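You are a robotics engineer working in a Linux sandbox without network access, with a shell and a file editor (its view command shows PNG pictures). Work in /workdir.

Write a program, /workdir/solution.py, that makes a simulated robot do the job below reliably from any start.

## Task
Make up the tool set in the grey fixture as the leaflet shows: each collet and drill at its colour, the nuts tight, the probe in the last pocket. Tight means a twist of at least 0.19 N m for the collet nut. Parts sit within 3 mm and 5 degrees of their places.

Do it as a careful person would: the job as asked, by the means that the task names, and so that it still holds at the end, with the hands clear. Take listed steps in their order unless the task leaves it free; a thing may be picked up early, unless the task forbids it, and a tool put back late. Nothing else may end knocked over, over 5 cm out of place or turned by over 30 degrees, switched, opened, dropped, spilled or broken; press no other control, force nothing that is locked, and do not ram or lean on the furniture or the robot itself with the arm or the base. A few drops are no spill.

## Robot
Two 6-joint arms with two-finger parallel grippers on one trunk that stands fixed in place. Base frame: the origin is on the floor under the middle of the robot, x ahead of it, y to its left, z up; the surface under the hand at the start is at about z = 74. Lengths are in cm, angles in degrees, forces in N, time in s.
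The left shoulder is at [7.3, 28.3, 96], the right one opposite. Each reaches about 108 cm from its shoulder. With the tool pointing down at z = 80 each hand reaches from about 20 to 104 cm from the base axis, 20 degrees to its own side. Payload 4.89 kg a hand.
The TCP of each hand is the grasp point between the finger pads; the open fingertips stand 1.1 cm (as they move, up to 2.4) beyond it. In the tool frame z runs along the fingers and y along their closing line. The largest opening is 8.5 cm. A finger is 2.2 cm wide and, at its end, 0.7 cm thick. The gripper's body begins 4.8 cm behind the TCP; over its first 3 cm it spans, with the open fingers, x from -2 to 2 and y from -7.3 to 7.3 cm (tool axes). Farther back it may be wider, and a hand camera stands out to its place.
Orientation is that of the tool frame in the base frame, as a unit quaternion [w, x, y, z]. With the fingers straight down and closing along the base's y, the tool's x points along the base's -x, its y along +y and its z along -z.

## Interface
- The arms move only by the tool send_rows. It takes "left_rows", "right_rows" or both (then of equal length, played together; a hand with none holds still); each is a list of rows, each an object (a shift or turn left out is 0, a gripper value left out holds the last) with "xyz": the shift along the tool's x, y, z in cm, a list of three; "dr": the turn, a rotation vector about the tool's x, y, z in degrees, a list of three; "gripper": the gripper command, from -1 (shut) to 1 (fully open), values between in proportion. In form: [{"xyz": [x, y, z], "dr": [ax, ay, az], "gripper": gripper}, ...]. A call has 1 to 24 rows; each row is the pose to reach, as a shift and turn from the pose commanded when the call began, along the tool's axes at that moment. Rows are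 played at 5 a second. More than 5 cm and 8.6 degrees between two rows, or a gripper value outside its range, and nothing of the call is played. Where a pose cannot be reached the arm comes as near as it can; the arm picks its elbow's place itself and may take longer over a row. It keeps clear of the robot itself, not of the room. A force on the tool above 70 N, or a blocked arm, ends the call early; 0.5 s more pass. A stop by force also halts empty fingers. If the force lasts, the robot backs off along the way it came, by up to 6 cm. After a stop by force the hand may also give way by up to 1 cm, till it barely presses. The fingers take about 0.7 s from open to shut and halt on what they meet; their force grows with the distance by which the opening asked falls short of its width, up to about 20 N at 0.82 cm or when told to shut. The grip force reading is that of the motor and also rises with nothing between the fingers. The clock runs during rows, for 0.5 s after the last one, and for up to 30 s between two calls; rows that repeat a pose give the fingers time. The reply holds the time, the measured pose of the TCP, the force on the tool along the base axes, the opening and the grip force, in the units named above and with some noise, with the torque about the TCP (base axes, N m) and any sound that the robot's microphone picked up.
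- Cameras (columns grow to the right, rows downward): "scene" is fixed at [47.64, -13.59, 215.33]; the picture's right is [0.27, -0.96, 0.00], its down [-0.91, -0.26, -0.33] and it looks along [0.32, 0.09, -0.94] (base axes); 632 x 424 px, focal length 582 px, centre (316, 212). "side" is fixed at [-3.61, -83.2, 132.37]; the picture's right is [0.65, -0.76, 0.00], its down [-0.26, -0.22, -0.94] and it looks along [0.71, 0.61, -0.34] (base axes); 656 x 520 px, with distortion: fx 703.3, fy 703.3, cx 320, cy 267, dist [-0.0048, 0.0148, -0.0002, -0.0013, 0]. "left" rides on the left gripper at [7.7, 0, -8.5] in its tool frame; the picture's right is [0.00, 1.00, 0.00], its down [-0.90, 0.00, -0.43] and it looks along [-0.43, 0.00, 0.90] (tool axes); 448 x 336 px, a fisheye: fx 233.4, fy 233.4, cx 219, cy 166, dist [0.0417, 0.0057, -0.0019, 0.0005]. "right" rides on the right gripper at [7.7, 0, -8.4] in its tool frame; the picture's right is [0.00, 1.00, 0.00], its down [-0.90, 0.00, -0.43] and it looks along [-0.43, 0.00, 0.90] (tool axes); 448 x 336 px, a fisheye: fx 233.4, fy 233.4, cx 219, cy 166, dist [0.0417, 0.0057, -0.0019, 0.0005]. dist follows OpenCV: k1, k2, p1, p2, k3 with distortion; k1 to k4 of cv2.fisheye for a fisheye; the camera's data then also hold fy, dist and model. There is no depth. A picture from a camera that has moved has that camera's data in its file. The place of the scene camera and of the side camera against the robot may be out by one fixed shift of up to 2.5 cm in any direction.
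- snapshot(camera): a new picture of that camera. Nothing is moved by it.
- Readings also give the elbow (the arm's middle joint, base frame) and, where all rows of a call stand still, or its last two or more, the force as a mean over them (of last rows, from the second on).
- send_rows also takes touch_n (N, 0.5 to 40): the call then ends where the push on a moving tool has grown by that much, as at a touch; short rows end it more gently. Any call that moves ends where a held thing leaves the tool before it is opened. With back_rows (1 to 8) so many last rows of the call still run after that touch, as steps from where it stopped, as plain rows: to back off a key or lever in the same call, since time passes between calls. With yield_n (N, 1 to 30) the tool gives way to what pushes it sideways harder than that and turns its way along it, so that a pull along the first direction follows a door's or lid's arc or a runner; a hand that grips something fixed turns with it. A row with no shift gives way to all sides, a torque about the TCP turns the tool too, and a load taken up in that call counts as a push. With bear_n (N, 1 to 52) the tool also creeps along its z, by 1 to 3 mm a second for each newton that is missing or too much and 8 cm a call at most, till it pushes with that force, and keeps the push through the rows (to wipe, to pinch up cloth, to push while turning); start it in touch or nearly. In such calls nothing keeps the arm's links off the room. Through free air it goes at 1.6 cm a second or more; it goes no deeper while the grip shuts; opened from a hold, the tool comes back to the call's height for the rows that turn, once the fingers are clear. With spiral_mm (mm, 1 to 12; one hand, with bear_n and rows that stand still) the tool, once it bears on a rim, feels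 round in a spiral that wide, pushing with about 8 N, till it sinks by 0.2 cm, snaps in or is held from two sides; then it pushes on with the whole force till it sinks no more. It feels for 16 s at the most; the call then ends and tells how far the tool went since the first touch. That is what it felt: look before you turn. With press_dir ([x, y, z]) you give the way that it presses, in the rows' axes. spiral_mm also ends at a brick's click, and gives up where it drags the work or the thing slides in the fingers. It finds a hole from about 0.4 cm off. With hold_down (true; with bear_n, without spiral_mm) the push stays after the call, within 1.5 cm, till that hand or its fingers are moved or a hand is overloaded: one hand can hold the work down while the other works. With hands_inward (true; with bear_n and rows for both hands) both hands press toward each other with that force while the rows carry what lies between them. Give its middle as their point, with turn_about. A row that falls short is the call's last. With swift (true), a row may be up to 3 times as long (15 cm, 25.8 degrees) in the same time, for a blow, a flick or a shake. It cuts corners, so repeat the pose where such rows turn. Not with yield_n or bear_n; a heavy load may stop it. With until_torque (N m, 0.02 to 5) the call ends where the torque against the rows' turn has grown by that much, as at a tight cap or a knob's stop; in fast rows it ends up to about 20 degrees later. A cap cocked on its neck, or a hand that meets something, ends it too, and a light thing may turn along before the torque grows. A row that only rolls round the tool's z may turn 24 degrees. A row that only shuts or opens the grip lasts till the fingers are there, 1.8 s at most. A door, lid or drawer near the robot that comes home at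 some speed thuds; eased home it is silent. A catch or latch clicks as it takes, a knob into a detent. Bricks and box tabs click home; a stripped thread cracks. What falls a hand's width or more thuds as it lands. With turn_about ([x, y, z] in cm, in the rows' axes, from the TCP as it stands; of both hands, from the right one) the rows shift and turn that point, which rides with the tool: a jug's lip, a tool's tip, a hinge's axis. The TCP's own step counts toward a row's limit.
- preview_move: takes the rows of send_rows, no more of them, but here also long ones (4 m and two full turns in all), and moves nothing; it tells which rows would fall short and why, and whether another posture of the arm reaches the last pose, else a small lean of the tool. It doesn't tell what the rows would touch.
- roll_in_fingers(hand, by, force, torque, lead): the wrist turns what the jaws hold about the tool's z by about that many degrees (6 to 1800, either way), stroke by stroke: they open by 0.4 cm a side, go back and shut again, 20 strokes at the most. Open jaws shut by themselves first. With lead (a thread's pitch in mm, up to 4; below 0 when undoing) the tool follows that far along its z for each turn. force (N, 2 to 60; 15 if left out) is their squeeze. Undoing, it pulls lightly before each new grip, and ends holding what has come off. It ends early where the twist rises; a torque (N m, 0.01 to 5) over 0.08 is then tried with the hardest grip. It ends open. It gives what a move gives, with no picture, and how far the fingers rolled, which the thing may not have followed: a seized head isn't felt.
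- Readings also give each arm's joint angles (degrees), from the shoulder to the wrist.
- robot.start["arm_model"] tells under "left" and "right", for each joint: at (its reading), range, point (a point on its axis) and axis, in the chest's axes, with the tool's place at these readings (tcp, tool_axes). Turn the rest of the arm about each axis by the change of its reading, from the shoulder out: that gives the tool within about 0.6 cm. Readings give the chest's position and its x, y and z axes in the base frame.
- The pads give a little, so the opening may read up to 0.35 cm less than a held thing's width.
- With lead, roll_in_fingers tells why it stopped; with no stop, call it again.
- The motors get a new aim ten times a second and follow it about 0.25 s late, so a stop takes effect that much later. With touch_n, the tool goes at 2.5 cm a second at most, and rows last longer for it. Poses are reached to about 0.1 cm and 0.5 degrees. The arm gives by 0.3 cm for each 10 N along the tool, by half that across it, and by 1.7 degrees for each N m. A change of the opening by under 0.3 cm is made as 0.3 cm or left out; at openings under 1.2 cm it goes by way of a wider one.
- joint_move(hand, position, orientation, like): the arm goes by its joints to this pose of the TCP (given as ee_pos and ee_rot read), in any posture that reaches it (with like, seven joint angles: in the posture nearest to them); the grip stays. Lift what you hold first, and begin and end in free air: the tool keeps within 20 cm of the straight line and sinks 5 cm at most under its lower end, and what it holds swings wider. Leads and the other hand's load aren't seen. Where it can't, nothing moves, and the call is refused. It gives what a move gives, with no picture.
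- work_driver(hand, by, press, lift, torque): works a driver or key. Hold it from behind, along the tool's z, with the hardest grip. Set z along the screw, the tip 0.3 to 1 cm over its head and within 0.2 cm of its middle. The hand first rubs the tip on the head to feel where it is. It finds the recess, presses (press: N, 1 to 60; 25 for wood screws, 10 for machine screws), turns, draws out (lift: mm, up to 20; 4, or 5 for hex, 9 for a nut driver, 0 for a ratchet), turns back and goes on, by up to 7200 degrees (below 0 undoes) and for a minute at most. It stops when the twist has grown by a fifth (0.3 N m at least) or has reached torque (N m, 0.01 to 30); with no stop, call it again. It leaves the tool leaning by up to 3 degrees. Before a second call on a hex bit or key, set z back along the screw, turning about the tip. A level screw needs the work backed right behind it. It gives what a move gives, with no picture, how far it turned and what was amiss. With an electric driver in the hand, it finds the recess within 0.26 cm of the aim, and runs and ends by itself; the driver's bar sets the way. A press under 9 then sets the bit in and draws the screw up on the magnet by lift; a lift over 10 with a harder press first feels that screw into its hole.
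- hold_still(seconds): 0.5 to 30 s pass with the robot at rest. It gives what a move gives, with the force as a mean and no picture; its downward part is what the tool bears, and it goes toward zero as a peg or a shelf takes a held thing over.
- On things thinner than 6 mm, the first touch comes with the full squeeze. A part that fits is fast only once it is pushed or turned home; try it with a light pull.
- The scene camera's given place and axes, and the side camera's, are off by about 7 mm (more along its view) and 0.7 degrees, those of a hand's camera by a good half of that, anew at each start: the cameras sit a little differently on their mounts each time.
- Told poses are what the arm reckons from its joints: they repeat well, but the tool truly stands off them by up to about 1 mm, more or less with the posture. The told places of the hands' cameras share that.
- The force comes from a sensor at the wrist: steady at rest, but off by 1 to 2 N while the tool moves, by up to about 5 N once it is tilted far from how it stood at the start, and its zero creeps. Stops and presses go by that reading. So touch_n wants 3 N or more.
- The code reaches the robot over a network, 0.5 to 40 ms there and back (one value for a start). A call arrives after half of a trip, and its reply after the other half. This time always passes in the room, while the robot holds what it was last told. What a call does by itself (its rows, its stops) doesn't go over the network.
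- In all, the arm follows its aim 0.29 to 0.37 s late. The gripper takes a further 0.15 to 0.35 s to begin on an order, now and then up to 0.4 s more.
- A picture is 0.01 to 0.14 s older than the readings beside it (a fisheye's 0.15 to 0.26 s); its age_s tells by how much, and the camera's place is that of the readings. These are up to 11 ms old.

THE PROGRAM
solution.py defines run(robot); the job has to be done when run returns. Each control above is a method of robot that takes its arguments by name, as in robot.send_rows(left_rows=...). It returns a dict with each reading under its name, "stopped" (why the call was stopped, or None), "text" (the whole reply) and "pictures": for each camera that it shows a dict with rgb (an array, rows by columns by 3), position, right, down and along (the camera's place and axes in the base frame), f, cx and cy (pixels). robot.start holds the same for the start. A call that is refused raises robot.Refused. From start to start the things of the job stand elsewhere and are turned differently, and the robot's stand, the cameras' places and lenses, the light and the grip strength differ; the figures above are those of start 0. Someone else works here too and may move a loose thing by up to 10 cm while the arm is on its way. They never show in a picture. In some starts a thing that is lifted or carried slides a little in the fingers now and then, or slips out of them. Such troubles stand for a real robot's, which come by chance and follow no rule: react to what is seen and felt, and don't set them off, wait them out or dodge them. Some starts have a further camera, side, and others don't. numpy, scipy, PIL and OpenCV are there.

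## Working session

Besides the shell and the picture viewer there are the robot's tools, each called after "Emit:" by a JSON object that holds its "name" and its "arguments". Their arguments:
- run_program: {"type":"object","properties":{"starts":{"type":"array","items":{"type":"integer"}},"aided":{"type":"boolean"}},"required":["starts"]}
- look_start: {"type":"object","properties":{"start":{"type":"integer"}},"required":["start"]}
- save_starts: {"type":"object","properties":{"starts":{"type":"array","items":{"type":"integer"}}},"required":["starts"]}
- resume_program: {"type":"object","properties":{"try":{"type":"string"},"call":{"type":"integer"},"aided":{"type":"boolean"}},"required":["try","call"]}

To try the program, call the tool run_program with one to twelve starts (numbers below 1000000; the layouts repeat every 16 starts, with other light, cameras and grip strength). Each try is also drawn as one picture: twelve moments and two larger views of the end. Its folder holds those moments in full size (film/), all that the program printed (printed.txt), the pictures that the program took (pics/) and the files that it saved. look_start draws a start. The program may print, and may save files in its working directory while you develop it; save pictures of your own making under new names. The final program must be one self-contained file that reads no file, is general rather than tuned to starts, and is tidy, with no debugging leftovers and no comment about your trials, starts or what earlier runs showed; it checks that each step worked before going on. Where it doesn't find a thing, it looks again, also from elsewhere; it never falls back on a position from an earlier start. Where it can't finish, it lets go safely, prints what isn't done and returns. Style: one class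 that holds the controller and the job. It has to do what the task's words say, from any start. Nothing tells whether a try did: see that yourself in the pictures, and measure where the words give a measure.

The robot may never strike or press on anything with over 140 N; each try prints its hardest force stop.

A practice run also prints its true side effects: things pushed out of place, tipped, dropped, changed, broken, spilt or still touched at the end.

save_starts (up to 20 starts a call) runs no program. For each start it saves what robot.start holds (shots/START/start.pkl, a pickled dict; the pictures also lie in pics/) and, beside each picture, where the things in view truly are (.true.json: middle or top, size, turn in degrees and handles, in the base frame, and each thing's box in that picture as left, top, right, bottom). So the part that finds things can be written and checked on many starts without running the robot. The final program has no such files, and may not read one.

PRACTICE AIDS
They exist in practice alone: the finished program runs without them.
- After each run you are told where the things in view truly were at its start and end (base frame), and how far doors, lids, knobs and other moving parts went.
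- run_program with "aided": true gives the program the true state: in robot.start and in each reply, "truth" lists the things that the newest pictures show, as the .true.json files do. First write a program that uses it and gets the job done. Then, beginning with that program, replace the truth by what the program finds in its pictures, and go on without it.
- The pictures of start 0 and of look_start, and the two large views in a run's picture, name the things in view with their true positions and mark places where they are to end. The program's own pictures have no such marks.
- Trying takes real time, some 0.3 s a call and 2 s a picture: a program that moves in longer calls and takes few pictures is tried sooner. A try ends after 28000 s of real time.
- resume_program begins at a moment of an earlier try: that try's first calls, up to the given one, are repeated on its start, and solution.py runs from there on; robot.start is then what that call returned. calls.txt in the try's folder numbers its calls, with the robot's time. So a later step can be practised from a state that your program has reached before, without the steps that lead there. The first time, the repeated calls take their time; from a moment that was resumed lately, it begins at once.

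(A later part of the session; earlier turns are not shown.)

```bash
cd /workdir/dev/src; wc -l *; cat a_head.py b_geom.py c_kinds.py
```

```text
   25 a_head.py
  130 b_geom.py
  157 c_kinds.py
  165 d2_detect.py
   90 d3_grips.py
  183 d_pics.py
  322 e_motion.py
  170 f_plan.py
   50 f_survey0.py
  361 g_job.py
  107 z_dev.py
 1760 total
"""Make up the tool set as the leaflet shows: holders, collets, drills, nuts and, last, the probe.

The hand cameras are calibrated on the fixture and find every thing by fitting its outline to their
pictures. Grasps and paths are searched against the things found, and each step is checked by sight
or by feel. Lengths are in cm, angles in degrees, forces in N and torques in N m.
"""
import itertools
from contextlib import suppress
from functools import lru_cache
from types import SimpleNamespace as Record

import cv2
import numpy as np
from scipy.ndimage import shift
from scipy.spatial.transform import Rotation

X, Y, UP = np.eye(3)
SIDE = {"left": 1, "right": -1}
TABLE = 74.0
OPEN = 8.5
LENS = np.array([7.68, 0.0, -8.43])
LENS_AXES = np.array([[0, 1, 0], [-0.9025, 0, -0.4308], [-0.4308, 0, 0.9025]]).T
STAND_OFF = 6.0  # from where the hand goes straight in to a grip
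FAR = 3.0  # clearances beyond this are all alike


# ---------------------------------------------------------------------------------- geometry

def norm(v):
    return np.linalg.norm(v, axis=-1)


def unit(v):
    return v / (norm(v)[..., None] + 1e-12)


def dot(a, b):
    return (a * b).sum(-1)


def turn(vector):
    """Rotation matrices for rotation vectors in degrees."""
    vector = np.asarray(vector, float)
    matrices = Rotation.from_rotvec(vector.reshape(-1, 3), degrees=True).as_matrix()
    return matrices.reshape(vector.shape + (3,))


def yaw(angle):
    return turn(np.multiply.outer(angle, UP))


def turn_between(a, b):
    """The rotation vectors, in the axes of a, that lead from the frames a to the frames b."""
    return Rotation.from_matrix(np.swapaxes(a, -1, -2) @ b).as_rotvec(degrees=True)


def frame(z, x):
    """Frames with the given z axes and their x axes as near to x as they can be."""
    z = unit(np.asarray(z, float))
    y = unit(np.cross(z, x))
    return np.stack(np.broadcast_arrays(np.cross(y, z), y, z), -1)


def heading(angle):
    angle = np.radians(angle)
    return np.stack([np.cos(angle), np.sin(angle), np.zeros_like(angle)], -1)


def apply(rot, v):
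    return np.einsum("...ij,...j->...i", rot, v)


def without(things, others):
    return [thing for thing in things if not any(thing is other for other in others)]


def grid(*axes):
    """Every combination of the values, as one flat array for each axis."""
    return [a.ravel() for a in np.meshgrid(*axes, indexing="ij")]


# ------------------------------------------------------------------------------------- arms

UPPER_ARM, FOREARM, WRIST_SIDE, WRIST_DROP, HAND_LENGTH = 42.5, 39.2, 13.35, 10.0, 24.2
JOINT_RANGE = np.array([[-100, -85, 12, -58, 28, -171], [100, 105, 150, 265, 152, 171]])


def shoulder(hand):
    return np.array([6.0, 42.0 * SIDE[hand], 96.0])


def arm_joints(hand, pos, rot):
    """The joint angles that put the tool at the poses, and whether they are within range."""
    mirror = np.array([1, SIDE[hand], 1])
    x, z = rot[..., 0] * mirror, rot[..., 2] * mirror
    wrist = (pos - shoulder(hand)) * mirror - HAND_LENGTH * z
    offset = np.arcsin(np.minimum(1, WRIST_SIDE / norm(wrist[..., :2])))
    swing = np.degrees(np.arctan2(wrist[..., 1], wrist[..., 0]) + offset)
    out, across = heading(swing), heading(swing + 90)
    drop = -unit(np.cross(across, z))
    far, high = dot(wrist - WRIST_DROP * drop, out), (wrist - WRIST_DROP * drop)[..., 2]
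    bend = (far ** 2 + high ** 2 - UPPER_ARM ** 2 - FOREARM ** 2) / (2 * UPPER_ARM * FOREARM)
    elbow = np.arccos(np.clip(bend, -1, 1))
    lift = np.arctan2(far, high) - np.arctan2(FOREARM * np.sin(elbow), UPPER_ARM + FOREARM * np.cos(elbow))
    nod = lift + elbow + np.pi / 2 - np.arctan2(dot(drop, out), drop[..., 2])
    nod = (nod + 1.33) % (2 * np.pi) - 1.33
    sway = np.arccos(np.clip(-dot(z, across), -1, 1))
    roll = np.arctan2(dot(np.cross(drop, x), z), -dot(drop, x))
    joints = np.degrees(np.stack([-np.radians(swing), lift, elbow, nod, sway, roll], -1))
    return joints, ((joints > JOINT_RANGE[0]) & (joints < JOINT_RANGE[1])).all(-1)


def arm_shape(hand, joints):
    """The tool's poses at the joint angles, and spheres that cover the forearm and the wrist."""
    mirror = np.array([1, SIDE[hand], 1])
    out, across = heading(-joints[..., 0]), heading(90 - joints[..., 0])
    _, lift, elbow, nod, sway, roll = np.moveaxis(np.radians(joints)[..., None], -2, 0)

    def leaning(angle):
        return np.sin(angle) * out + np.cos(angle) * UP

    fore, drop = leaning(lift + elbow), leaning(lift + elbow + np.pi / 2 - nod)
    first = UPPER_ARM * leaning(lift) + FOREARM * fore
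    second = first - WRIST_SIDE * across
    wrist = second + WRIST_DROP * drop
    z = np.sin(sway) * np.cross(across, drop) - np.cos(sway) * across
    x = np.sin(roll) * np.cross(z, drop) - np.cos(roll) * drop
    centres = [first - 24 * fore, first - 16 * fore, first - 8 * fore, first, first + 2 * across,
               (first + second) / 2, second, second - 2 * drop, (second + wrist) / 2, wrist, wrist - 2 * z]
    centres = np.stack(centres, -2) * mirror + shoulder(hand)
    return (wrist + HAND_LENGTH * z) * mirror + shoulder(hand), frame(z * mirror, x * mirror), centres


def finger_tip(opening):
    """How far the fingertips stand beyond the TCP."""
    return np.sqrt(5.75 ** 2 - (opening / 2 - 0.57) ** 2) - 3.3


@lru_cache(maxsize=None)
def hand_spheres(opening):
    """Rows of (x, y, z, radius) in the tool frame that cover the gripper and its camera."""
    pad, tip = opening / 2, finger_tip(opening)
    root, knuckle = tip - 4.45, (6.2, -6.4 - 2.3 * opening / OPEN)
    bars = [((pad + 0.38, tip - 0.38), (pad + 0.38, root + 0.7), (-0.72, 0, 0.72), 0.38, 6),
            ((pad, tip), (pad + 0.75, tip), (-1.1, 0, 1.1), 0.0, 2),
            ((pad + 0.85, tip - 1.1), (pad + 0.85, root), (-0.58, 0.58), 0.52, 5),
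            ((pad + 1.5, root - 0.65), (pad + 2.5, root - 0.65), (-0.7, 0.7), 0.7, 2),
            ((pad + 2.5, root - 0.65), knuckle, (-0.5, 0.5), 0.9, 5),
            ((pad + 0.75, root), (1.3, -7.75), (-1.3, 1.3), 0.65, 5),
            ((5.0, knuckle[1] - 1), (2.2, -7.0), (0,), 2.0, 2)]
    spheres = [(x, side * y, z, radius) for start, end, xs, radius, count in bars
               for y, z in np.linspace(start, end, count) for x in xs for side in (1, -1)]
    spheres += [(0, 0, -7.0, 2.0), (8.0, 0, -10.0, 2.6), (5.5, 0, -11.5, 2.0)]
    return np.array(spheres + [(0, 0, z, 4.2) for z in (-11.5, -14.5, -17.5, -20.5)])


# ----------------------------------------------------------------------------------- shapes

PLAIN, STEEL, DARK, GREY, LIGHT, WOOD, GOLD, RED, BLUE, GREEN, YELLOW, BARE = range(-1, 11)
COLOURS = {"red": RED, "blue": BLUE, "green": GREEN, "yellow": YELLOW}
CELL, RIM = 0.05, 9.5  # the raster that holds the distance to a turned part, and its margin


def creases(rows):
    """Edge points, each with its tangent and the normal, inward way and material of its two faces."""
    fields = ("point", "tangent", "normal", "inward", "material")
    return Record(**{name: np.array(column) for name, column in zip(fields, zip(*rows))})


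def turned(name, profile, **facts):
    """A solid of revolution about z from rows of (height, radius, material from there on)."""
    corners = np.array([row[:2] for row in profile], float)
    materials = np.array([row[2] for row in profile[:-1]])
    ways = unit(np.diff(corners, axis=0))
    rows, walls, skin = [], [], []
    for i, (height, radius) in enumerate(corners[1:-1]):
        for out in heading(np.linspace(0, 360, int(8 + 14 * radius), endpoint=False)):
            before, after = (a * UP + r * out for a, r in ways[i:i + 2])
            rows.append((height * UP + radius * out, np.cross(UP, out),
                         [a * out - r * UP for a, r in ways[i:i + 2]], [-before, after], materials[i:i + 2]))
    for start, end, way, material in zip(corners, corners[1:], ways, materials):
        if end[0] - start[0] > 0.25:
            shares = np.linspace(0, 1, int((end[0] - start[0]) / 0.3) + 3)[1:-1, None]
            walls += [(*point, *way, material) for point in start + shares * (end - start)]
        for height, radius in np.linspace(start, end, int(norm(end - start)) + 2)[:-1]:
            skin += [(*(height * UP + radius * out), 0) for out in heading(np.arange(0, 360, 45.0))]
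    length, radius = corners.max(0)
    solid = np.zeros((int((radius + RIM) / CELL), int((length + 2 * RIM) / CELL)), np.uint8)
    cv2.fillPoly(solid, [np.round((corners + [RIM, 0]) / CELL).astype(np.int32)], 1)
    outside, inside = (cv2.distanceTransform(mask, cv2.DIST_L2, cv2.DIST_MASK_PRECISE) for mask in (1 - solid, solid))
    return Record(name=name, boxes=None, length=length, radius=radius, middle=length / 2 * UP, creases=creases(rows),
                  walls=np.array(walls), spheres=np.unique(np.round(skin, 2), axis=0),
                  distance=(outside - inside) * CELL, **facts)


def cuboid(name, size, top=PLAIN, sides=PLAIN, extras=(), marks=(), count=1, holds=(), holes=()):
    """A block that stands on its origin; extras are further (middle, half size) boxes.

    The families of parts that it holds stand with their feet at its holes.
    """
    half, rows = np.array(size) / 2, list(marks)
    for (i, j), a, b in itertools.product(((2, 0), (2, 1), (0, 1)), (1, -1), (1, -1)):
        one, other, along = a * np.eye(3)[i], b * np.eye(3)[j], np.eye(3)[3 - i - j]
        for share in np.linspace(-0.85, 0.85, int(2 * half @ along / 0.6) + 2):
            rows.append(((one + other + share * along + UP) * half, along, [one, other], [-other, -one],
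                         [top if one[2] > 0 else sides, sides]))
    return Record(name=name, boxes=np.array([(half * UP, half), *extras], float), paint=top, count=count,
                  length=size[2], radius=norm(half[:2]), middle=size[2] * UP, creases=creases(rows),
                  family="block", holds=holds, holes=holes)


def collet(colour, bore):
    paint = COLOURS[colour]
    return turned(f"{colour} collet",
                  [(0, bore, STEEL), (0, 0.85, STEEL), (2.55, 1.2, paint), (2.75, 1.22, paint), (3.5, 0.87, paint),
                   (3.5, bore, PLAIN), (0, bore, PLAIN)], family="collet", count=1, paint=paint, balance=1.9)


def drill(colour, radius, length):
    paint = COLOURS[colour]
    return turned(f"{colour} drill",
                  [(0, 0, PLAIN), (0, radius, PLAIN), (4.9, radius, paint), (5.73, radius, GOLD),
                   (length - 0.6 * radius, radius, GOLD), (length, 0, GOLD)],
                  family="drill", count=1, paint=paint, balance=length / 2)


SHANK = [(0, 0, STEEL), (0, 0.4, STEEL), (0.2, 0.55, STEEL), (0.65, 0.55, STEEL), (0.9, 0.35, STEEL),
         (1.85, 0.35, STEEL), (1.85, 0.87, STEEL), (6.87, 1.59, DARK), (6.87, 2.25, DARK), (8.87, 2.25, DARK)]
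HOLDER = turned("holder", [*SHANK, (8.87, 1.58, STEEL), (12.4, 1.58, LIGHT), (12.4, 1.27, PLAIN), (9.6, 0.85, PLAIN),
                           (9.6, 0, PLAIN)], family="holder", count=4, paint=DARK, balance=7.4)
PROBE = turned("probe", [*SHANK, (8.87, 2.0, DARK), (11.87, 2.0, RED), (12.87, 2.0, DARK), (13.75, 2.0, DARK),
                         (14.95, 0.92, DARK), (14.95, 0.15, PLAIN), (18.6, 0.15, PLAIN), (18.6, 0, PLAIN)],
               family="probe", count=1, paint=DARK, balance=8.3)
NUT = turned("nut", [(0.4, 1.6, PLAIN), (0, 1.6, GREY), (0, 2.05, DARK), (1.85, 2.05, DARK), (2.25, 1.75, GREY),
                     (2.25, 1.05, PLAIN), (1.9, 1.1, PLAIN), (1.5, 1.6, PLAIN), (0.4, 1.6, PLAIN)],
             family="nut", count=4, paint=DARK, balance=1.2)
DRILL_SIZES = {"red": (0.3, 8.8), "blue": (0.4, 9.3), "green": (0.5, 9.8), "yellow": (0.6, 10.3)}
COLLETS = {colour: collet(colour, size[0]) for colour, size in DRILL_SIZES.items()}
DRILLS = {colour: drill(colour, *size) for colour, size in DRILL_SIZES.items()}
PARTS = [PROBE, HOLDER, NUT, *COLLETS.values(), *DRILLS.values()]

POCKETS = np.outer([16, 8, 0, -8, -16], Y) + 7.5 * UP
FIXTURE = cuboid(
    "fixture", (8, 40, 7.5), LIGHT, PLAIN,
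    extras=[((0, 0, 0.55), (4, 22.5, 0.55)), *((pocket + 0.4 * UP, (0.8, 2.7, 0.4)) for pocket in POCKETS)],
    marks=[(pocket + 1.67 * out, np.cross(UP, out), [UP, -out], [out, -UP], [LIGHT, PLAIN])
           for pocket in POCKETS for out in heading(np.r_[-48:49:8.0, 132:229:8.0])])
RACK = cuboid("rack", (20.8, 6.9, 7.5), BLUE, BLUE, count=2, holds=("holder", "probe"),
              holes=[(x, 0, 0.6) for x in (-7.4, 0, 7.4)])
TRAY = cuboid("tray", (4, 20, 1.4), DARK, DARK, holds=("collet",), holes=[(0, y, 0.45) for y in (-7.5, -2.5, 2.5, 7.5)])
BLOCK = cuboid("drill block", (5, 20, 3.4), WOOD, holds=("drill",), holes=[(0, y, 0.6) for y in (-7.5, -2.5, 2.5, 7.5)])
LEAFLET_FOOT = cuboid("leaflet", (6, 42, 0.1), LIGHT, PLAIN)
LEAFLET = cuboid("leaflet", (0.3, 42, 29.7), LIGHT, LIGHT, extras=[((7, 0, 13), (7.6, 21.6, 17.5))])


def unseen(pos, size, rot=np.eye(3)):
    """A space that the arms keep out of because nothing is known of it."""
    return Record(kind=cuboid("unseen space", size), pos=pos, rot=rot)


def distance_to(thing, points):
    """The signed distance from the points to the thing."""
    local, kind = (points - thing.pos) @ thing.rot, thing.kind
    if kind.boxes is None:
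        rows, columns = kind.distance.shape
        row = np.minimum(norm(local[..., :2]) / CELL + 0.5, rows - 1).astype(int)
        return kind.distance[row, np.clip((local[..., 2] + RIM) / CELL + 0.5, 0, columns - 1).astype(int)]
    nearest = np.inf
    for middle, half in kind.boxes:
        beyond = np.abs(local - middle) - half
        nearest = np.minimum(nearest, norm(np.maximum(beyond, 0)) + np.minimum(beyond.max(-1), 0))
    return nearest


def middle_of(thing):
    return thing.pos + thing.rot @ thing.kind.middle


def contour(thing, eye):
    """The points of the thing's outline as seen from the eye: place, tangent, inward way and material."""
    edges, local = thing.kind.creases, (eye - thing.pos) @ thing.rot
    shown = np.where(dot(edges.normal, (local - edges.point)[:, None]) > 0, edges.material, PLAIN - 1)
    keep = np.flatnonzero((shown.max(1) > PLAIN) & (shown[:, 0] != shown[:, 1]))
    face = shown[keep].argmax(1)
    parts = [(edges.point[keep], edges.tangent[keep], edges.inward[keep, face], shown[keep, face])]
    if thing.kind.boxes is None:
        height, radius, rise, spread, material = thing.kind.walls.T
        grazing = (radius + spread / rise * (local[2] - height)) / (norm(local[:2]) + 1e-6)
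        keep = (np.abs(grazing) < 1) & (material > PLAIN)
        shown = np.where(material == STEEL, 0.8 * radius, radius)  # the rim of bare steel mirrors the table
        for side in (1, -1):
            out = heading(np.degrees(np.arctan2(local[1], local[0]) + side * np.arccos(grazing[keep])))
            parts.append((shown[keep, None] * out + height[keep, None] * UP,
                          spread[keep, None] * out + rise[keep, None] * UP, -out, material[keep].astype(int)))
    point, tangent, inward, material = (np.concatenate(column) for column in zip(*parts))
    point, keep = point @ thing.rot.T + thing.pos, slice(None)
    if thing.kind.boxes is None:
        sight = point + np.geomspace(0.3, 9, 14)[:, None, None] * unit(eye - point)
        keep = distance_to(thing, sight).min(0) > np.where(material == STEEL, -0.4, -0.11)
        keep &= (material != LIGHT) | (thing.rot[2, 2] > 0.7)  # steel shines white only where it faces up
    return point[keep], tangent[keep] @ thing.rot.T, inward[keep] @ thing.rot.T, material[keep]


def bounds(thing):
    """The lowest and the highest corner of an upright box around the thing."""
    if thing.kind.boxes is None:
        ends = np.array([thing.pos, thing.pos + thing.kind.length * thing.rot[:, 2]])
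        return ends.min(0) - thing.kind.radius, ends.max(0) + thing.kind.radius
    middles = thing.kind.boxes[:, 0] @ thing.rot.T + thing.pos
    halves = thing.kind.boxes[:, 1] @ np.abs(thing.rot.T)
    return (middles - halves).min(0), (middles + halves).max(0)
```

```bash
cd /workdir/dev/src; cat d3_grips.py e_motion.py
```

```text
# ------------------------------------------------------------------------------------ grips

HOVER = 0.2  # how far a part is lifted to be dragged
SHARES = np.r_[0, 0.03, np.linspace(0.07, 1, 14)]  # where along a slide it is checked


def grips(width, sites, depths, liked, merit=0.0, skew=0.0):
    """Ways to hold a part where it is that wide, as its poses in the tool frame.

    The pads take it at one of the sites along its axis, at one of the depths beyond the TCP. The pitch is
    the angle between the fingers and the axis; below 0 the camera is on the side of the part's foot. A part
    that lies askew between the pads spans more, and the pads turn it straight.
    """
    site, depth, pitch = grid(sites, depths, np.r_[-150:-19:5.0, 20:151:5.0])
    keep = (np.abs(pitch) < 60) | (pitch % 15 == 0)
    site, depth, pitch = site[keep], depth[keep], pitch[keep]
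    rot = turn(np.outer(180 - pitch, Y)) @ turn(skew * X)
    merit = (merit - 0.01 * np.abs(np.abs(pitch) - abs(liked)) - 0.3 * (liked < 0) * (pitch > 0)
             - 0.1 * np.abs(site - sites[0]) - 0.3 * np.abs(depth - depths[0]) - 0.02 * abs(skew))
    span = (width + 2.2 * np.sin(np.radians(abs(skew)))) / np.cos(np.radians(skew))
    return Record(width=width, span=span, rot=rot, pos=np.outer(depth, UP) - site[:, None] * rot[:, :, 2], pitch=pitch, merit=merit)


@lru_cache(maxsize=None)
def firm_grips(family, radius):
    """The grips in which a part can be carried."""
    return {"holder": [grips(4.6, [8.2, 7.6], [1.3, 0.7, 1.7], 45)],
            "probe": [grips(4.6, [8.2, 7.6], [1.3, 0.7, 1.7], 45), grips(4.0, [10.0], [1.2, 1.7], 45, -0.3)],
            "collet": [grips(2.44, [2.8], [1.7, 2.0], 30)],
            "drill": [grips(2 * radius, [7.0], [1.2, 1.9, 2.35], -40)],
            "nut": [grips(4.15, [1.5], [1.5, 1.8], -35)]}[family]


@lru_cache(maxsize=None)
def weak_grips(family, radius):
    """The grips that will do to drag a lying part out of a tight spot."""
    shank = [(4.6, [7.9]), (2.95, [5.4]), (2.35, [3.4]), (1.9, [1.8]), (1.1, [-0.2])]
    zones = {"holder": [*shank, (3.16, [10.2, 11.5, 12.6])], "probe": [*shank, (4.0, [10.2, 11.5, 12.8])],
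             "collet": [(2.44, [2.8]), (2.05, [0.2])], "drill": [(2 * radius, [0.5, 4.0, 8.0])], "nut": [(4.15, [1.1])]}
    return [grips(width, sites, [1.5, 1.9], 90, -0.05 * abs(sites[0] - 8), skew)
            for width, sites in zones[family] for skew in (0, -12, 12, -24, 24)]


def turning_grip(kind):
    """The grip for a part that stands at its station."""
    width, site, depth = {"holder": (3.16, 10.6, 1.3), "probe": (4.0, 11.2, 1.3), "collet": (2.44, 3.6, 1.8),
                          "drill": (2 * kind.radius, 7.5, 1.5), "nut": (4.15, 1.3, 1.6)}[kind.family]
    return grips(width, [site], [depth], 35)


def feeling_grip(kind):
    """The way to hold the lower edges of the fingertips 1 cm over the top of an upright part."""
    width, top = {"holder": (2.5, 12.4), "probe": (1.3, 14.95), "collet": (1.3, 3.5), "drill": (0.0, kind.length),
                  "nut": (2.5, 2.25)}[kind.family]
    grip = grips(width, [top + 1], [finger_tip(width)], 35)
    grip.pos = grip.pos - np.outer(1.1 * np.sign(grip.pitch), X)
    return grip


def tool_poses(thing, held_pos, held_rot, roll):
    """Where the tool is when it holds the thing so, rolled by that much about the thing's axis."""
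    rot = thing.rot @ yaw(roll) @ np.swapaxes(held_rot, -1, -2)
    return thing.pos - apply(rot, held_pos), rot


def gripped(thing, pos, rot):
    """The thing's pose in the frame of a tool that shuts on it there. It gives way to the pads on the level."""
    site = (pos + 1.4 * rot[:, 2] - thing.pos) @ thing.rot[:, 2]
    level = (rot[:, 1] * [1, 1, 0]) @ rot
    point, axis = (thing.pos + site * thing.rot[:, 2] - pos) @ rot, thing.rot[:, 2] @ rot
    point, axis = point - point[1] / level[1] * level, unit(axis - axis[1] / level[1] * level)
    return Record(kind=thing.kind, pos=point - site * axis, rot=frame(axis, np.cross(Y, axis)))


def placed(load, pos, rot):
    """Where a load is when the tool is at that pose."""
    return Record(kind=load.kind, pos=pos + rot @ load.pos, rot=rot @ load.rot)


def slid(thing, slides, share, pos, rot):
    """Where a pose that rides with the thing is after a share of the slides."""
    spin, middle = yaw(share * slides.angle), middle_of(thing)
    return middle + apply(spin, pos - middle) + np.expand_dims(share, -1) * slides.shift + HOVER * UP, spin @ rot


def one_of(options, index, **facts):
    """The chosen rows out of a record of columns."""
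    return Record(**{**{name: column[index] for name, column in vars(options).items()}, **facts})


# -------------------------------------------------------------------------------------- job

# Heights of a part's foot above the table: at its place, where it is let go, and from where it is lowered.
HEIGHTS = {"holder": (0.8, 1.6, 9.5), "probe": (0.8, 1.6, 9.5), "collet": (10.75, 11.85, 14.7),
           "drill": (9.6, 9.6, 15.3), "nut": (12.2, 12.5, 21.0)}
SEATED = 0.28  # how far above its place a part may be felt
EASY = 0.6  # the score from which a grip has room to spare
ATTEMPTS = 6
THREAD = 0.15  # pitch
TIGHT = 0.24  # the twist to be felt at a nut, which leaves a margin over the 0.19 asked

# Where to try for a hole, along and across the plane of the finger pads, the likeliest first.
TAPS = sorted(itertools.product(0.16 * np.arange(-3, 4), (0, 0.14, -0.14)), key=lambda tap: np.hypot(tap[0], 2 * tap[1]))

# Views of the left half of the table, as (eye, target, heading of the picture's top) from the fixture.
SURVEY = [((-24, 8, 30), (-6, 6, 2), 180), ((-20, 26, 33), (-14, 26, 0), 180), ((-20, 46, 34), (-12, 46, 0), 180),
          ((-6, 28, 32), (0, 14, 4), 120), ((2, 42, 34), (6, 42, 0), 60), ((1, 24, 34), (4, 22, 0), 30),
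          ((3, 8, 34), (4, 6, 4), 30), ((-14, 6, 33), (-14, 6, 0), 30)]


class Trouble(Exception):
    """A step did not go as it should."""


def need(condition, complaint):
    if not condition:
        raise Trouble(complaint)


def above_place(part):
    return part.pos[2] - TABLE - HEIGHTS[part.kind.family][0]


class ToolSetJob:
    """The controller and the job."""

    def __init__(self, robot):
        self.robot = robot
        self.reading = robot.start
        self.aim = {hand: self.pose(hand) for hand in SIDE}
        self.opening = dict.fromkeys(SIDE, OPEN)
        self.mount = {hand: np.zeros(6) for hand in SIDE}
        self.load = dict.fromkeys(SIDE)
        self.things = []
        self.views = []
        self.fixture = None
        self.stations = []
        self.overview = None
        self.way_out = None
        self.random = np.random.default_rng(0)

    # ------------------------------------------------------------------------------- moving

    def pose(self, hand):
        w, x, y, z = self.reading[f"{hand}_ee_rot"]
        return np.array(self.reading[f"{hand}_ee_pos"], float), Rotation.from_quat([x, y, z, w]).as_matrix()

    def play(self, hand, positions, rotations, opening=None, **options):
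        """Send the poses as rows. Returns why the arm stopped early, or None."""
        extra = {} if opening is None else {"gripper": float(np.clip(2 * opening / OPEN - 1, -1, 1))}
        for first in range(0, len(positions), 24):
            pos, rot = positions[first:first + 24], rotations[first:first + 24]
            shifts, turns = (pos - self.aim[hand][0]) @ self.aim[hand][1], turn_between(self.aim[hand][1], rot)
            rows = [{"xyz": xyz.tolist(), "dr": dr.tolist(), **extra} for xyz, dr in zip(shifts, turns)]
            self.reading = self.robot.send_rows(**{f"{hand}_rows": rows}, **options)
            if self.reading["stopped"]:
                self.aim[hand] = self.pose(hand)
                return self.reading["stopped"]
            self.aim[hand] = pos[-1], rot[-1]
        return None

    def glide(self, hand, pos, rot=None, step=1.5, **options):
        """Move in a straight line and come to rest. Returns why the arm stopped early, or None."""
        start, axes = self.aim[hand]
        spin = np.zeros(3) if rot is None else turn_between(axes, rot)
        count = int(max(norm(pos - start) / step, norm(spin) / 8)) + 1
        shares = np.r_[np.arange(1, count + 1) / count, 1, 1][:, None]
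        return self.play(hand, start + shares * (pos - start), axes @ turn(shares * spin), **options)

    def set_grip(self, hand, opening):
        """Open or shut the fingers. Returns the opening that they reach."""
        self.play(hand, *(part[None] for part in self.aim[hand]), opening=opening)
        self.opening[hand] = self.reading[f"{hand}_grip_width"]
        return self.opening[hand]

    def clearance(self, hand, pos, rot, opening, load=None, ignore=(), also=()):
        """For each tool pose, the room that the arm, the hand and what it holds have around them."""
        spheres = hand_spheres(round(float(opening), 1))
        if load is not None:
            spheres = np.r_[spheres, np.c_[load.kind.spheres[:, :3] @ load.rot.T + load.pos, load.kind.spheres[:, 3]]]
        links = arm_shape(hand, arm_joints(hand, pos, rot)[0])[2]
        points = np.concatenate([spheres[:, :3] @ np.swapaxes(rot, -1, -2) + pos[:, None], links], 1)
        return self.room(points, np.r_[spheres[:, 3], np.full(links.shape[1], 6.0)], ignore, also)

    def room(self, points, radii, ignore=(), also=()):
        """The least distance from each row of spheres to the table and the things on it."""
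        radii = np.broadcast_to(radii, points.shape[:2])
        gaps = np.minimum(points[..., 2] - radii - TABLE + 0.1, FAR)
        lows, highs = (points - radii[..., None]).min(0, initial=1e3), (points + radii[..., None]).max(0, initial=-1e3)
        for thing in without(self.things, [*ignore, *also]) + list(also):
            low, high = bounds(thing)
            near = np.flatnonzero((np.maximum(low - highs, lows - high) < FAR).all(-1))
            if len(near):
                gaps[:, near] = np.minimum(gaps[:, near], distance_to(thing, points[:, near]) - radii[:, near])
        return gaps.min(-1)

    def exits(self, hand, pos, rot):
        """Clear, straight ways up from a pose, as joint angles."""
        home, ways = unit((shoulder(hand) - pos) * [1, 1, 0]), [arm_joints(hand, pos[None], rot)[0]]
        for rise, back in itertools.product((5, 11, 19), (0, 0.7)):
            places = pos + np.linspace(0, rise, rise + 1)[:, None] * (UP + back * home)
            joints, fine = arm_joints(hand, places, rot)
            if fine[1:].all() and np.abs(np.diff(joints, axis=0)).max() < 20:
                room = self.clearance(hand, places, np.tile(rot, (rise + 1, 1, 1)), self.opening[hand], self.load[hand])
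                if room.min() > min(room[0], 1.0) - 0.15:
                    ways.append(joints)
        return ways

    def route(self, hand, pos, rot):
        """Rows that take the hand to the pose without coming near anything, or None."""
        routes = [(one, other, []) for one in self.exits(hand, *self.aim[hand]) for other in self.exits(hand, pos, rot)]
        routes.sort(key=lambda way: norm(np.diff(np.r_[way[0], way[1][::-1]], axis=0) * [2, 2, 1.5, 0.6, 0.6, 0.3]).sum())
        for index in self.random.integers(len(routes), size=150):
            one, other, _ = routes[index]
            detour = (one[-1] + other[-1]) / 2 + self.random.normal([0, -15, 10, 0, 0, 0], [10, 12, 15, 30, 20, 50])
            routes.append((one, other, [np.clip(detour, *JOINT_RANGE)]))
        for one, other, detour in routes:
            stops = [one[-1], *detour, other[-1]]
            legs = [np.linspace(a, b, int(np.abs((b - a) * [3, 3, 2, 1, 1, 0.6]).max() / 3) + 2) for a, b in zip(stops, stops[1:])]
            places, axes, _ = arm_shape(hand, np.concatenate(legs))
            steps = norm(np.diff(places, axis=0)) + 0.15 * norm(turn_between(axes[:-1], axes[1:]))
            gone = np.r_[0, np.cumsum(steps)]
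            room = self.clearance(hand, places, axes, self.opening[hand], self.load[hand])
            wanted = np.minimum(np.minimum(room[0] + 0.15 * gone, room[-1] + 0.15 * (gone[-1] - gone)), 2.6) - 0.2
            floor = np.minimum(places[0, 2] + norm((places - places[0])[:, :2]),
                               places[-1, 2] + norm((places - places[-1])[:, :2]))
            if (room >= wanted).all() and (places[:, 2] > np.minimum(floor - 4, TABLE + 15)).all():
                rows = [self.paced(hand, leg) for leg in (one, *legs, other[::-1]) if len(leg) > 1]
                return arm_shape(hand, np.concatenate(rows))[:2]
        return None

    @staticmethod
    def paced(hand, joints):
        """As few of the joint angles along a leg as the limits of a row allow."""
        places, axes, _ = arm_shape(hand, joints)
        cost = np.maximum.reduce([norm(np.diff(places, axis=0)) / 4.4, norm(turn_between(axes[:-1], axes[1:])) / 8,
                                  np.abs(np.diff(joints, axis=0)).max(1) / 10])
        cost = np.r_[0, np.cumsum(cost + 1e-9)]
        marks = np.linspace(0, cost[-1], int(cost[-1]) + 2)[1:]
        return np.stack([np.interp(marks, cost, column) for column in joints.T], 1)

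    def travel(self, hand, pos, rot):
        """Go to the pose through free air and come to rest there."""
        for other in SIDE:
            if other != hand:
                self.park(other)
        return self.go(hand, pos, rot)

    def go(self, hand, pos, rot):
        rows = self.route(hand, pos, rot)
        if rows is None:
            return False
        stopped = self.play(hand, *(np.concatenate([column, column[[-1] * 3]]) for column in rows))
        self.aim[hand] = self.pose(hand)
        return not stopped and norm(self.aim[hand][0] - pos) < 1.0

    def park(self, hand):
        place = np.array([52.0, 68.0 * SIDE[hand], 110.0])
        if norm(self.aim[hand][0] - place) > 3:
            self.go(hand, place, frame(-UP, heading(180.0 + 30 * SIDE[hand])))

    # ------------------------------------------------------------------------------ looking

    def blocks(self):
        return [thing for thing in self.things if thing.kind.boxes is not None and thing.kind.paint != PLAIN]

    def snap(self, hand):
        picture = self.robot.snapshot(camera=hand)["pictures"][hand]
        view = make_view(picture, hand, self.reading[f"{hand}_grip_width"])
        remount(view, self.mount[hand])
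        shade(view, self.blocks())
        return view

    def look(self, hand, target, eye, top=None):
        """Take a picture of the target from as near to the eye as the hand gets; top is the way its top should face."""
        back, rise, roll = grid([0, 2, 4, 7, 10, 14, 19, 25], [0, 2.5, 5, 9, 14], np.arange(0, 360, 15.0))
        eyes = eye + back[:, None] * unit((shoulder(hand) - eye) * [1, 1, 0]) + rise[:, None] * UP
        axes = frame(target - eyes, X + 0.01 * Y) @ yaw(roll) @ turn([-10, 0, 0])
        rot = axes @ LENS_AXES.T
        pos = eyes - rot @ LENS
        joints, fine = arm_joints(hand, pos, rot)
        cost = back + 1.2 * rise + 0.02 * np.abs(joints - arm_joints(hand, *self.aim[hand])[0]).max(1)
        if top is not None:
            cost += 6 * (1 - dot(unit(rot[:, :, 0] * [1, 1, 0]), top))
        choices = np.flatnonzero(fine)
        choices = choices[self.clearance(hand, pos[choices], rot[choices], self.opening[hand]) > 2.0]
        for choice in choices[np.argsort(cost[choices])][:3]:
            if self.travel(hand, pos[choice], rot[choice]):
                return self.snap(hand)
        return None

    def look_around(self, hand, target, bearings, elevation, distance=17.0):
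        """Views of the target from the bearings, which count from the side of the hand's shoulder."""
        home = np.degrees(np.arctan2(*(shoulder(hand) - target)[1::-1]))
        ways = heading(home + np.array(bearings, float))
        slope = np.radians(elevation)
        views = [self.look(hand, target, target + distance * (np.cos(slope) * way + np.sin(slope) * UP), -way * np.sign(elevation - 50))
                 for way in ways]
        return [view for view in views if view is not None]

    def sweep(self, around, scatter):
        """Views of the whole table, taken from above all that may stand on it."""
        self.clear_hands()
        known, views = self.things, []
        self.things = [unseen(around + 5 * X, (80, 200, 20.5)), unseen(around + 30 * X, (40, 200, 26))]
        try:
            for hand, side in SIDE.items():
                self.set_grip(hand, OPEN)
                for eye, target, top in SURVEY:
                    eye = np.add(eye, [*self.random.uniform(-scatter, scatter, 2), 0])
                    views.append(self.look(hand, around + np.multiply(target, [1, side, 1]), around + eye * [1, side, 1],
                                           heading(side * (top + self.random.normal(0, 8 * scatter)))))
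        finally:
            self.things = known
        return [view for view in views if view is not None]

    def clear_hands(self):
        for hand in sorted(SIDE, key=lambda hand: -self.aim[hand][0][0]):
            self.park(hand)

    def find_fixture(self, scatter):
        """Find the fixture, calibrate the hand cameras on it and read which pocket is for which colour."""
        self.things = [unseen(np.array([120, 0, TABLE]), (130, 300, 20.5))]
        self.clear_hands()
        scene = make_view(self.robot.snapshot(camera="scene")["pictures"]["scene"], None, OPEN)
        rough = next(Overview([scene], [60, -70], [125, 70]).guesses(rest_poses(FIXTURE)[0]), None)
        need(rough, "the scene camera doesn't show the fixture")
        views = self.sweep(rough.pos, scatter)
        guess = next(Overview(views, rough.pos - [15, 35, 0], rough.pos + [15, 35, 0]).guesses(rest_poses(FIXTURE)[0]), None)
        need(guess, "the hand cameras don't show the fixture")
        fits = [Record(**vars(guess)) for _ in SIDE]
        for hand, fixture in zip(SIDE, fits):
            own = [view for view in views if view.hand == hand]
            need(len(own) > 3, "too few views of the fixture")
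            fit(fixture, own, freedom(fixture, 1, 2), (1.5, 1, 0.7, 0.5, 0.3, 0.2, 0.2, 0.2), self.mount[hand])
        fixture = Record(kind=FIXTURE, pos=(fits[0].pos + fits[1].pos) / 2, rot=frame(UP, fits[0].rot[:, 0] + fits[1].rot[:, 0]))
        need(belief(fixture, views) > 0.65, "the fixture doesn't look as it should")
        pockets = POCKETS @ fixture.rot.T + fixture.pos
        labels = pockets[:, None] + np.array([(x, y, 0) for x in (-3.4, 3.4) for y in (-1, 0, 1)]) @ fixture.rot.T
        shown = np.sum([[np.clip(likeness(view, paint, project(view, labels)), 0, 1).sum(1) for paint in COLOURS.values()]
                        for view in views], axis=0)
        order = max(itertools.permutations(range(5)), key=lambda order: shown[range(4), order[:4]].sum())
        self.stations = [Record(name=name, pos=pockets[index] - 7.5 * UP, parts=[])
                         for name, index in zip([*COLOURS, "last"], order)]
        self.fixture, self.views = fixture, views

    def loose(self, kind):
        return without([thing for thing in self.things if thing.kind is kind],
                       [part for station in self.stations for part in station.parts])

    def take_stock(self):
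        """List anew what the views show on the table, and look at the drills from the side."""
        low, high = self.fixture.pos - [38, 70, 0], self.fixture.pos + [30, 70, 0]
        self.overview = Overview(self.views, low, high)
        self.things = [self.fixture, *(part for station in self.stations for part in station.parts)]
        self.things += search([RACK, TRAY, BLOCK], self.overview, self.things)
        self.things.append(find_leaflet(self.overview) or unseen(self.fixture.pos + 31 * X, (40, 60, 28)))
        for view in self.views:
            shade(view, self.blocks())
        self.overview = Overview(self.views, low, high)
        self.things += search([kind for kind in PARTS if kind.family != "drill"], self.overview, self.things)
        known = list(self.things)
        for block in self.loose(BLOCK):
            self.things.append(unseen(block.pos, (2, 17, 11.2), block.rot))
            hand = "left" if block.pos[1] > 0 else "right"
            self.overview.near = self.look_around(hand, block.pos + 5 * UP, (-35, 0, 35), 42, 21)
        self.things = known + search(DRILLS.values(), self.overview, known)
        self.overview.edges.clear()
        for thing in without(self.things, [part for station in self.stations for part in station.parts]):
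            if thing.kind.boxes is None:
                self.set_down(thing)

    def survey(self):
        """Find every thing. While some are missing, add views from other places."""
        for scatter in (0, 7, 9):
            fresh = self.fixture is None
            if fresh:
                self.find_fixture(scatter + 3 * self.random.random() * bool(self.things))
            else:
                self.views = self.views * (scatter > 0) + self.sweep(self.fixture.pos, scatter)
            self.take_stock()
            if all(sum(thing.kind is kind for thing in self.things) == kind.count for kind in [*PARTS, RACK, TRAY, BLOCK]):
                return

    def set_down(self, thing):
        """Correct a part's height and lean by what it must be resting on."""
        kind = thing.kind
        if abs(thing.rot[2, 2]) > 0.96 and kind.length < 11:
            thing.pos, thing.rot = middle_of(thing), frame(np.sign(thing.rot[2, 2]) * UP, X)
            thing.pos = thing.pos - thing.rot @ kind.middle
        floors = [TABLE]
        for block in self.blocks():
            if distance_to(block, middle_of(thing) * [1, 1, 0] + (TABLE + 0.5) * UP) < 0:
                floors = [TABLE + block.kind.length, *(TABLE + hole[2] for hole in block.kind.holes)]
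        drops = (kind.spheres[:, :3] @ thing.rot[2] + thing.pos[2]).min() - np.array(floors)
        if np.abs(drops).min() < 0.5:
            thing.pos = thing.pos - drops[np.abs(drops).argmin()] * UP

    def refind(self, thing, views):
        """Fit a resting part closely to fresh views. Returns whether they show it about where it was."""
        if not views:
            return False
        modes = [[*0.3 * X, 0, 0, 0], [*0.3 * Y, 0, 0, 0]]
        if abs(thing.rot[2, 2]) < 0.999 and len(views) > 1:
            fit(thing, views, freedom(thing, 0.5, 5), (0.7, 0.6, 0.5, 0.3, 0.2))
            self.set_down(thing)
        if abs(thing.rot[2, 2]) < 0.7:
            modes.append([0, 0, 0, *4 * UP])
        fit(thing, views, modes, (0.5, 0.3, 0.2, 0.12, 0.12))
        return belief(thing, views) > 0.25
```

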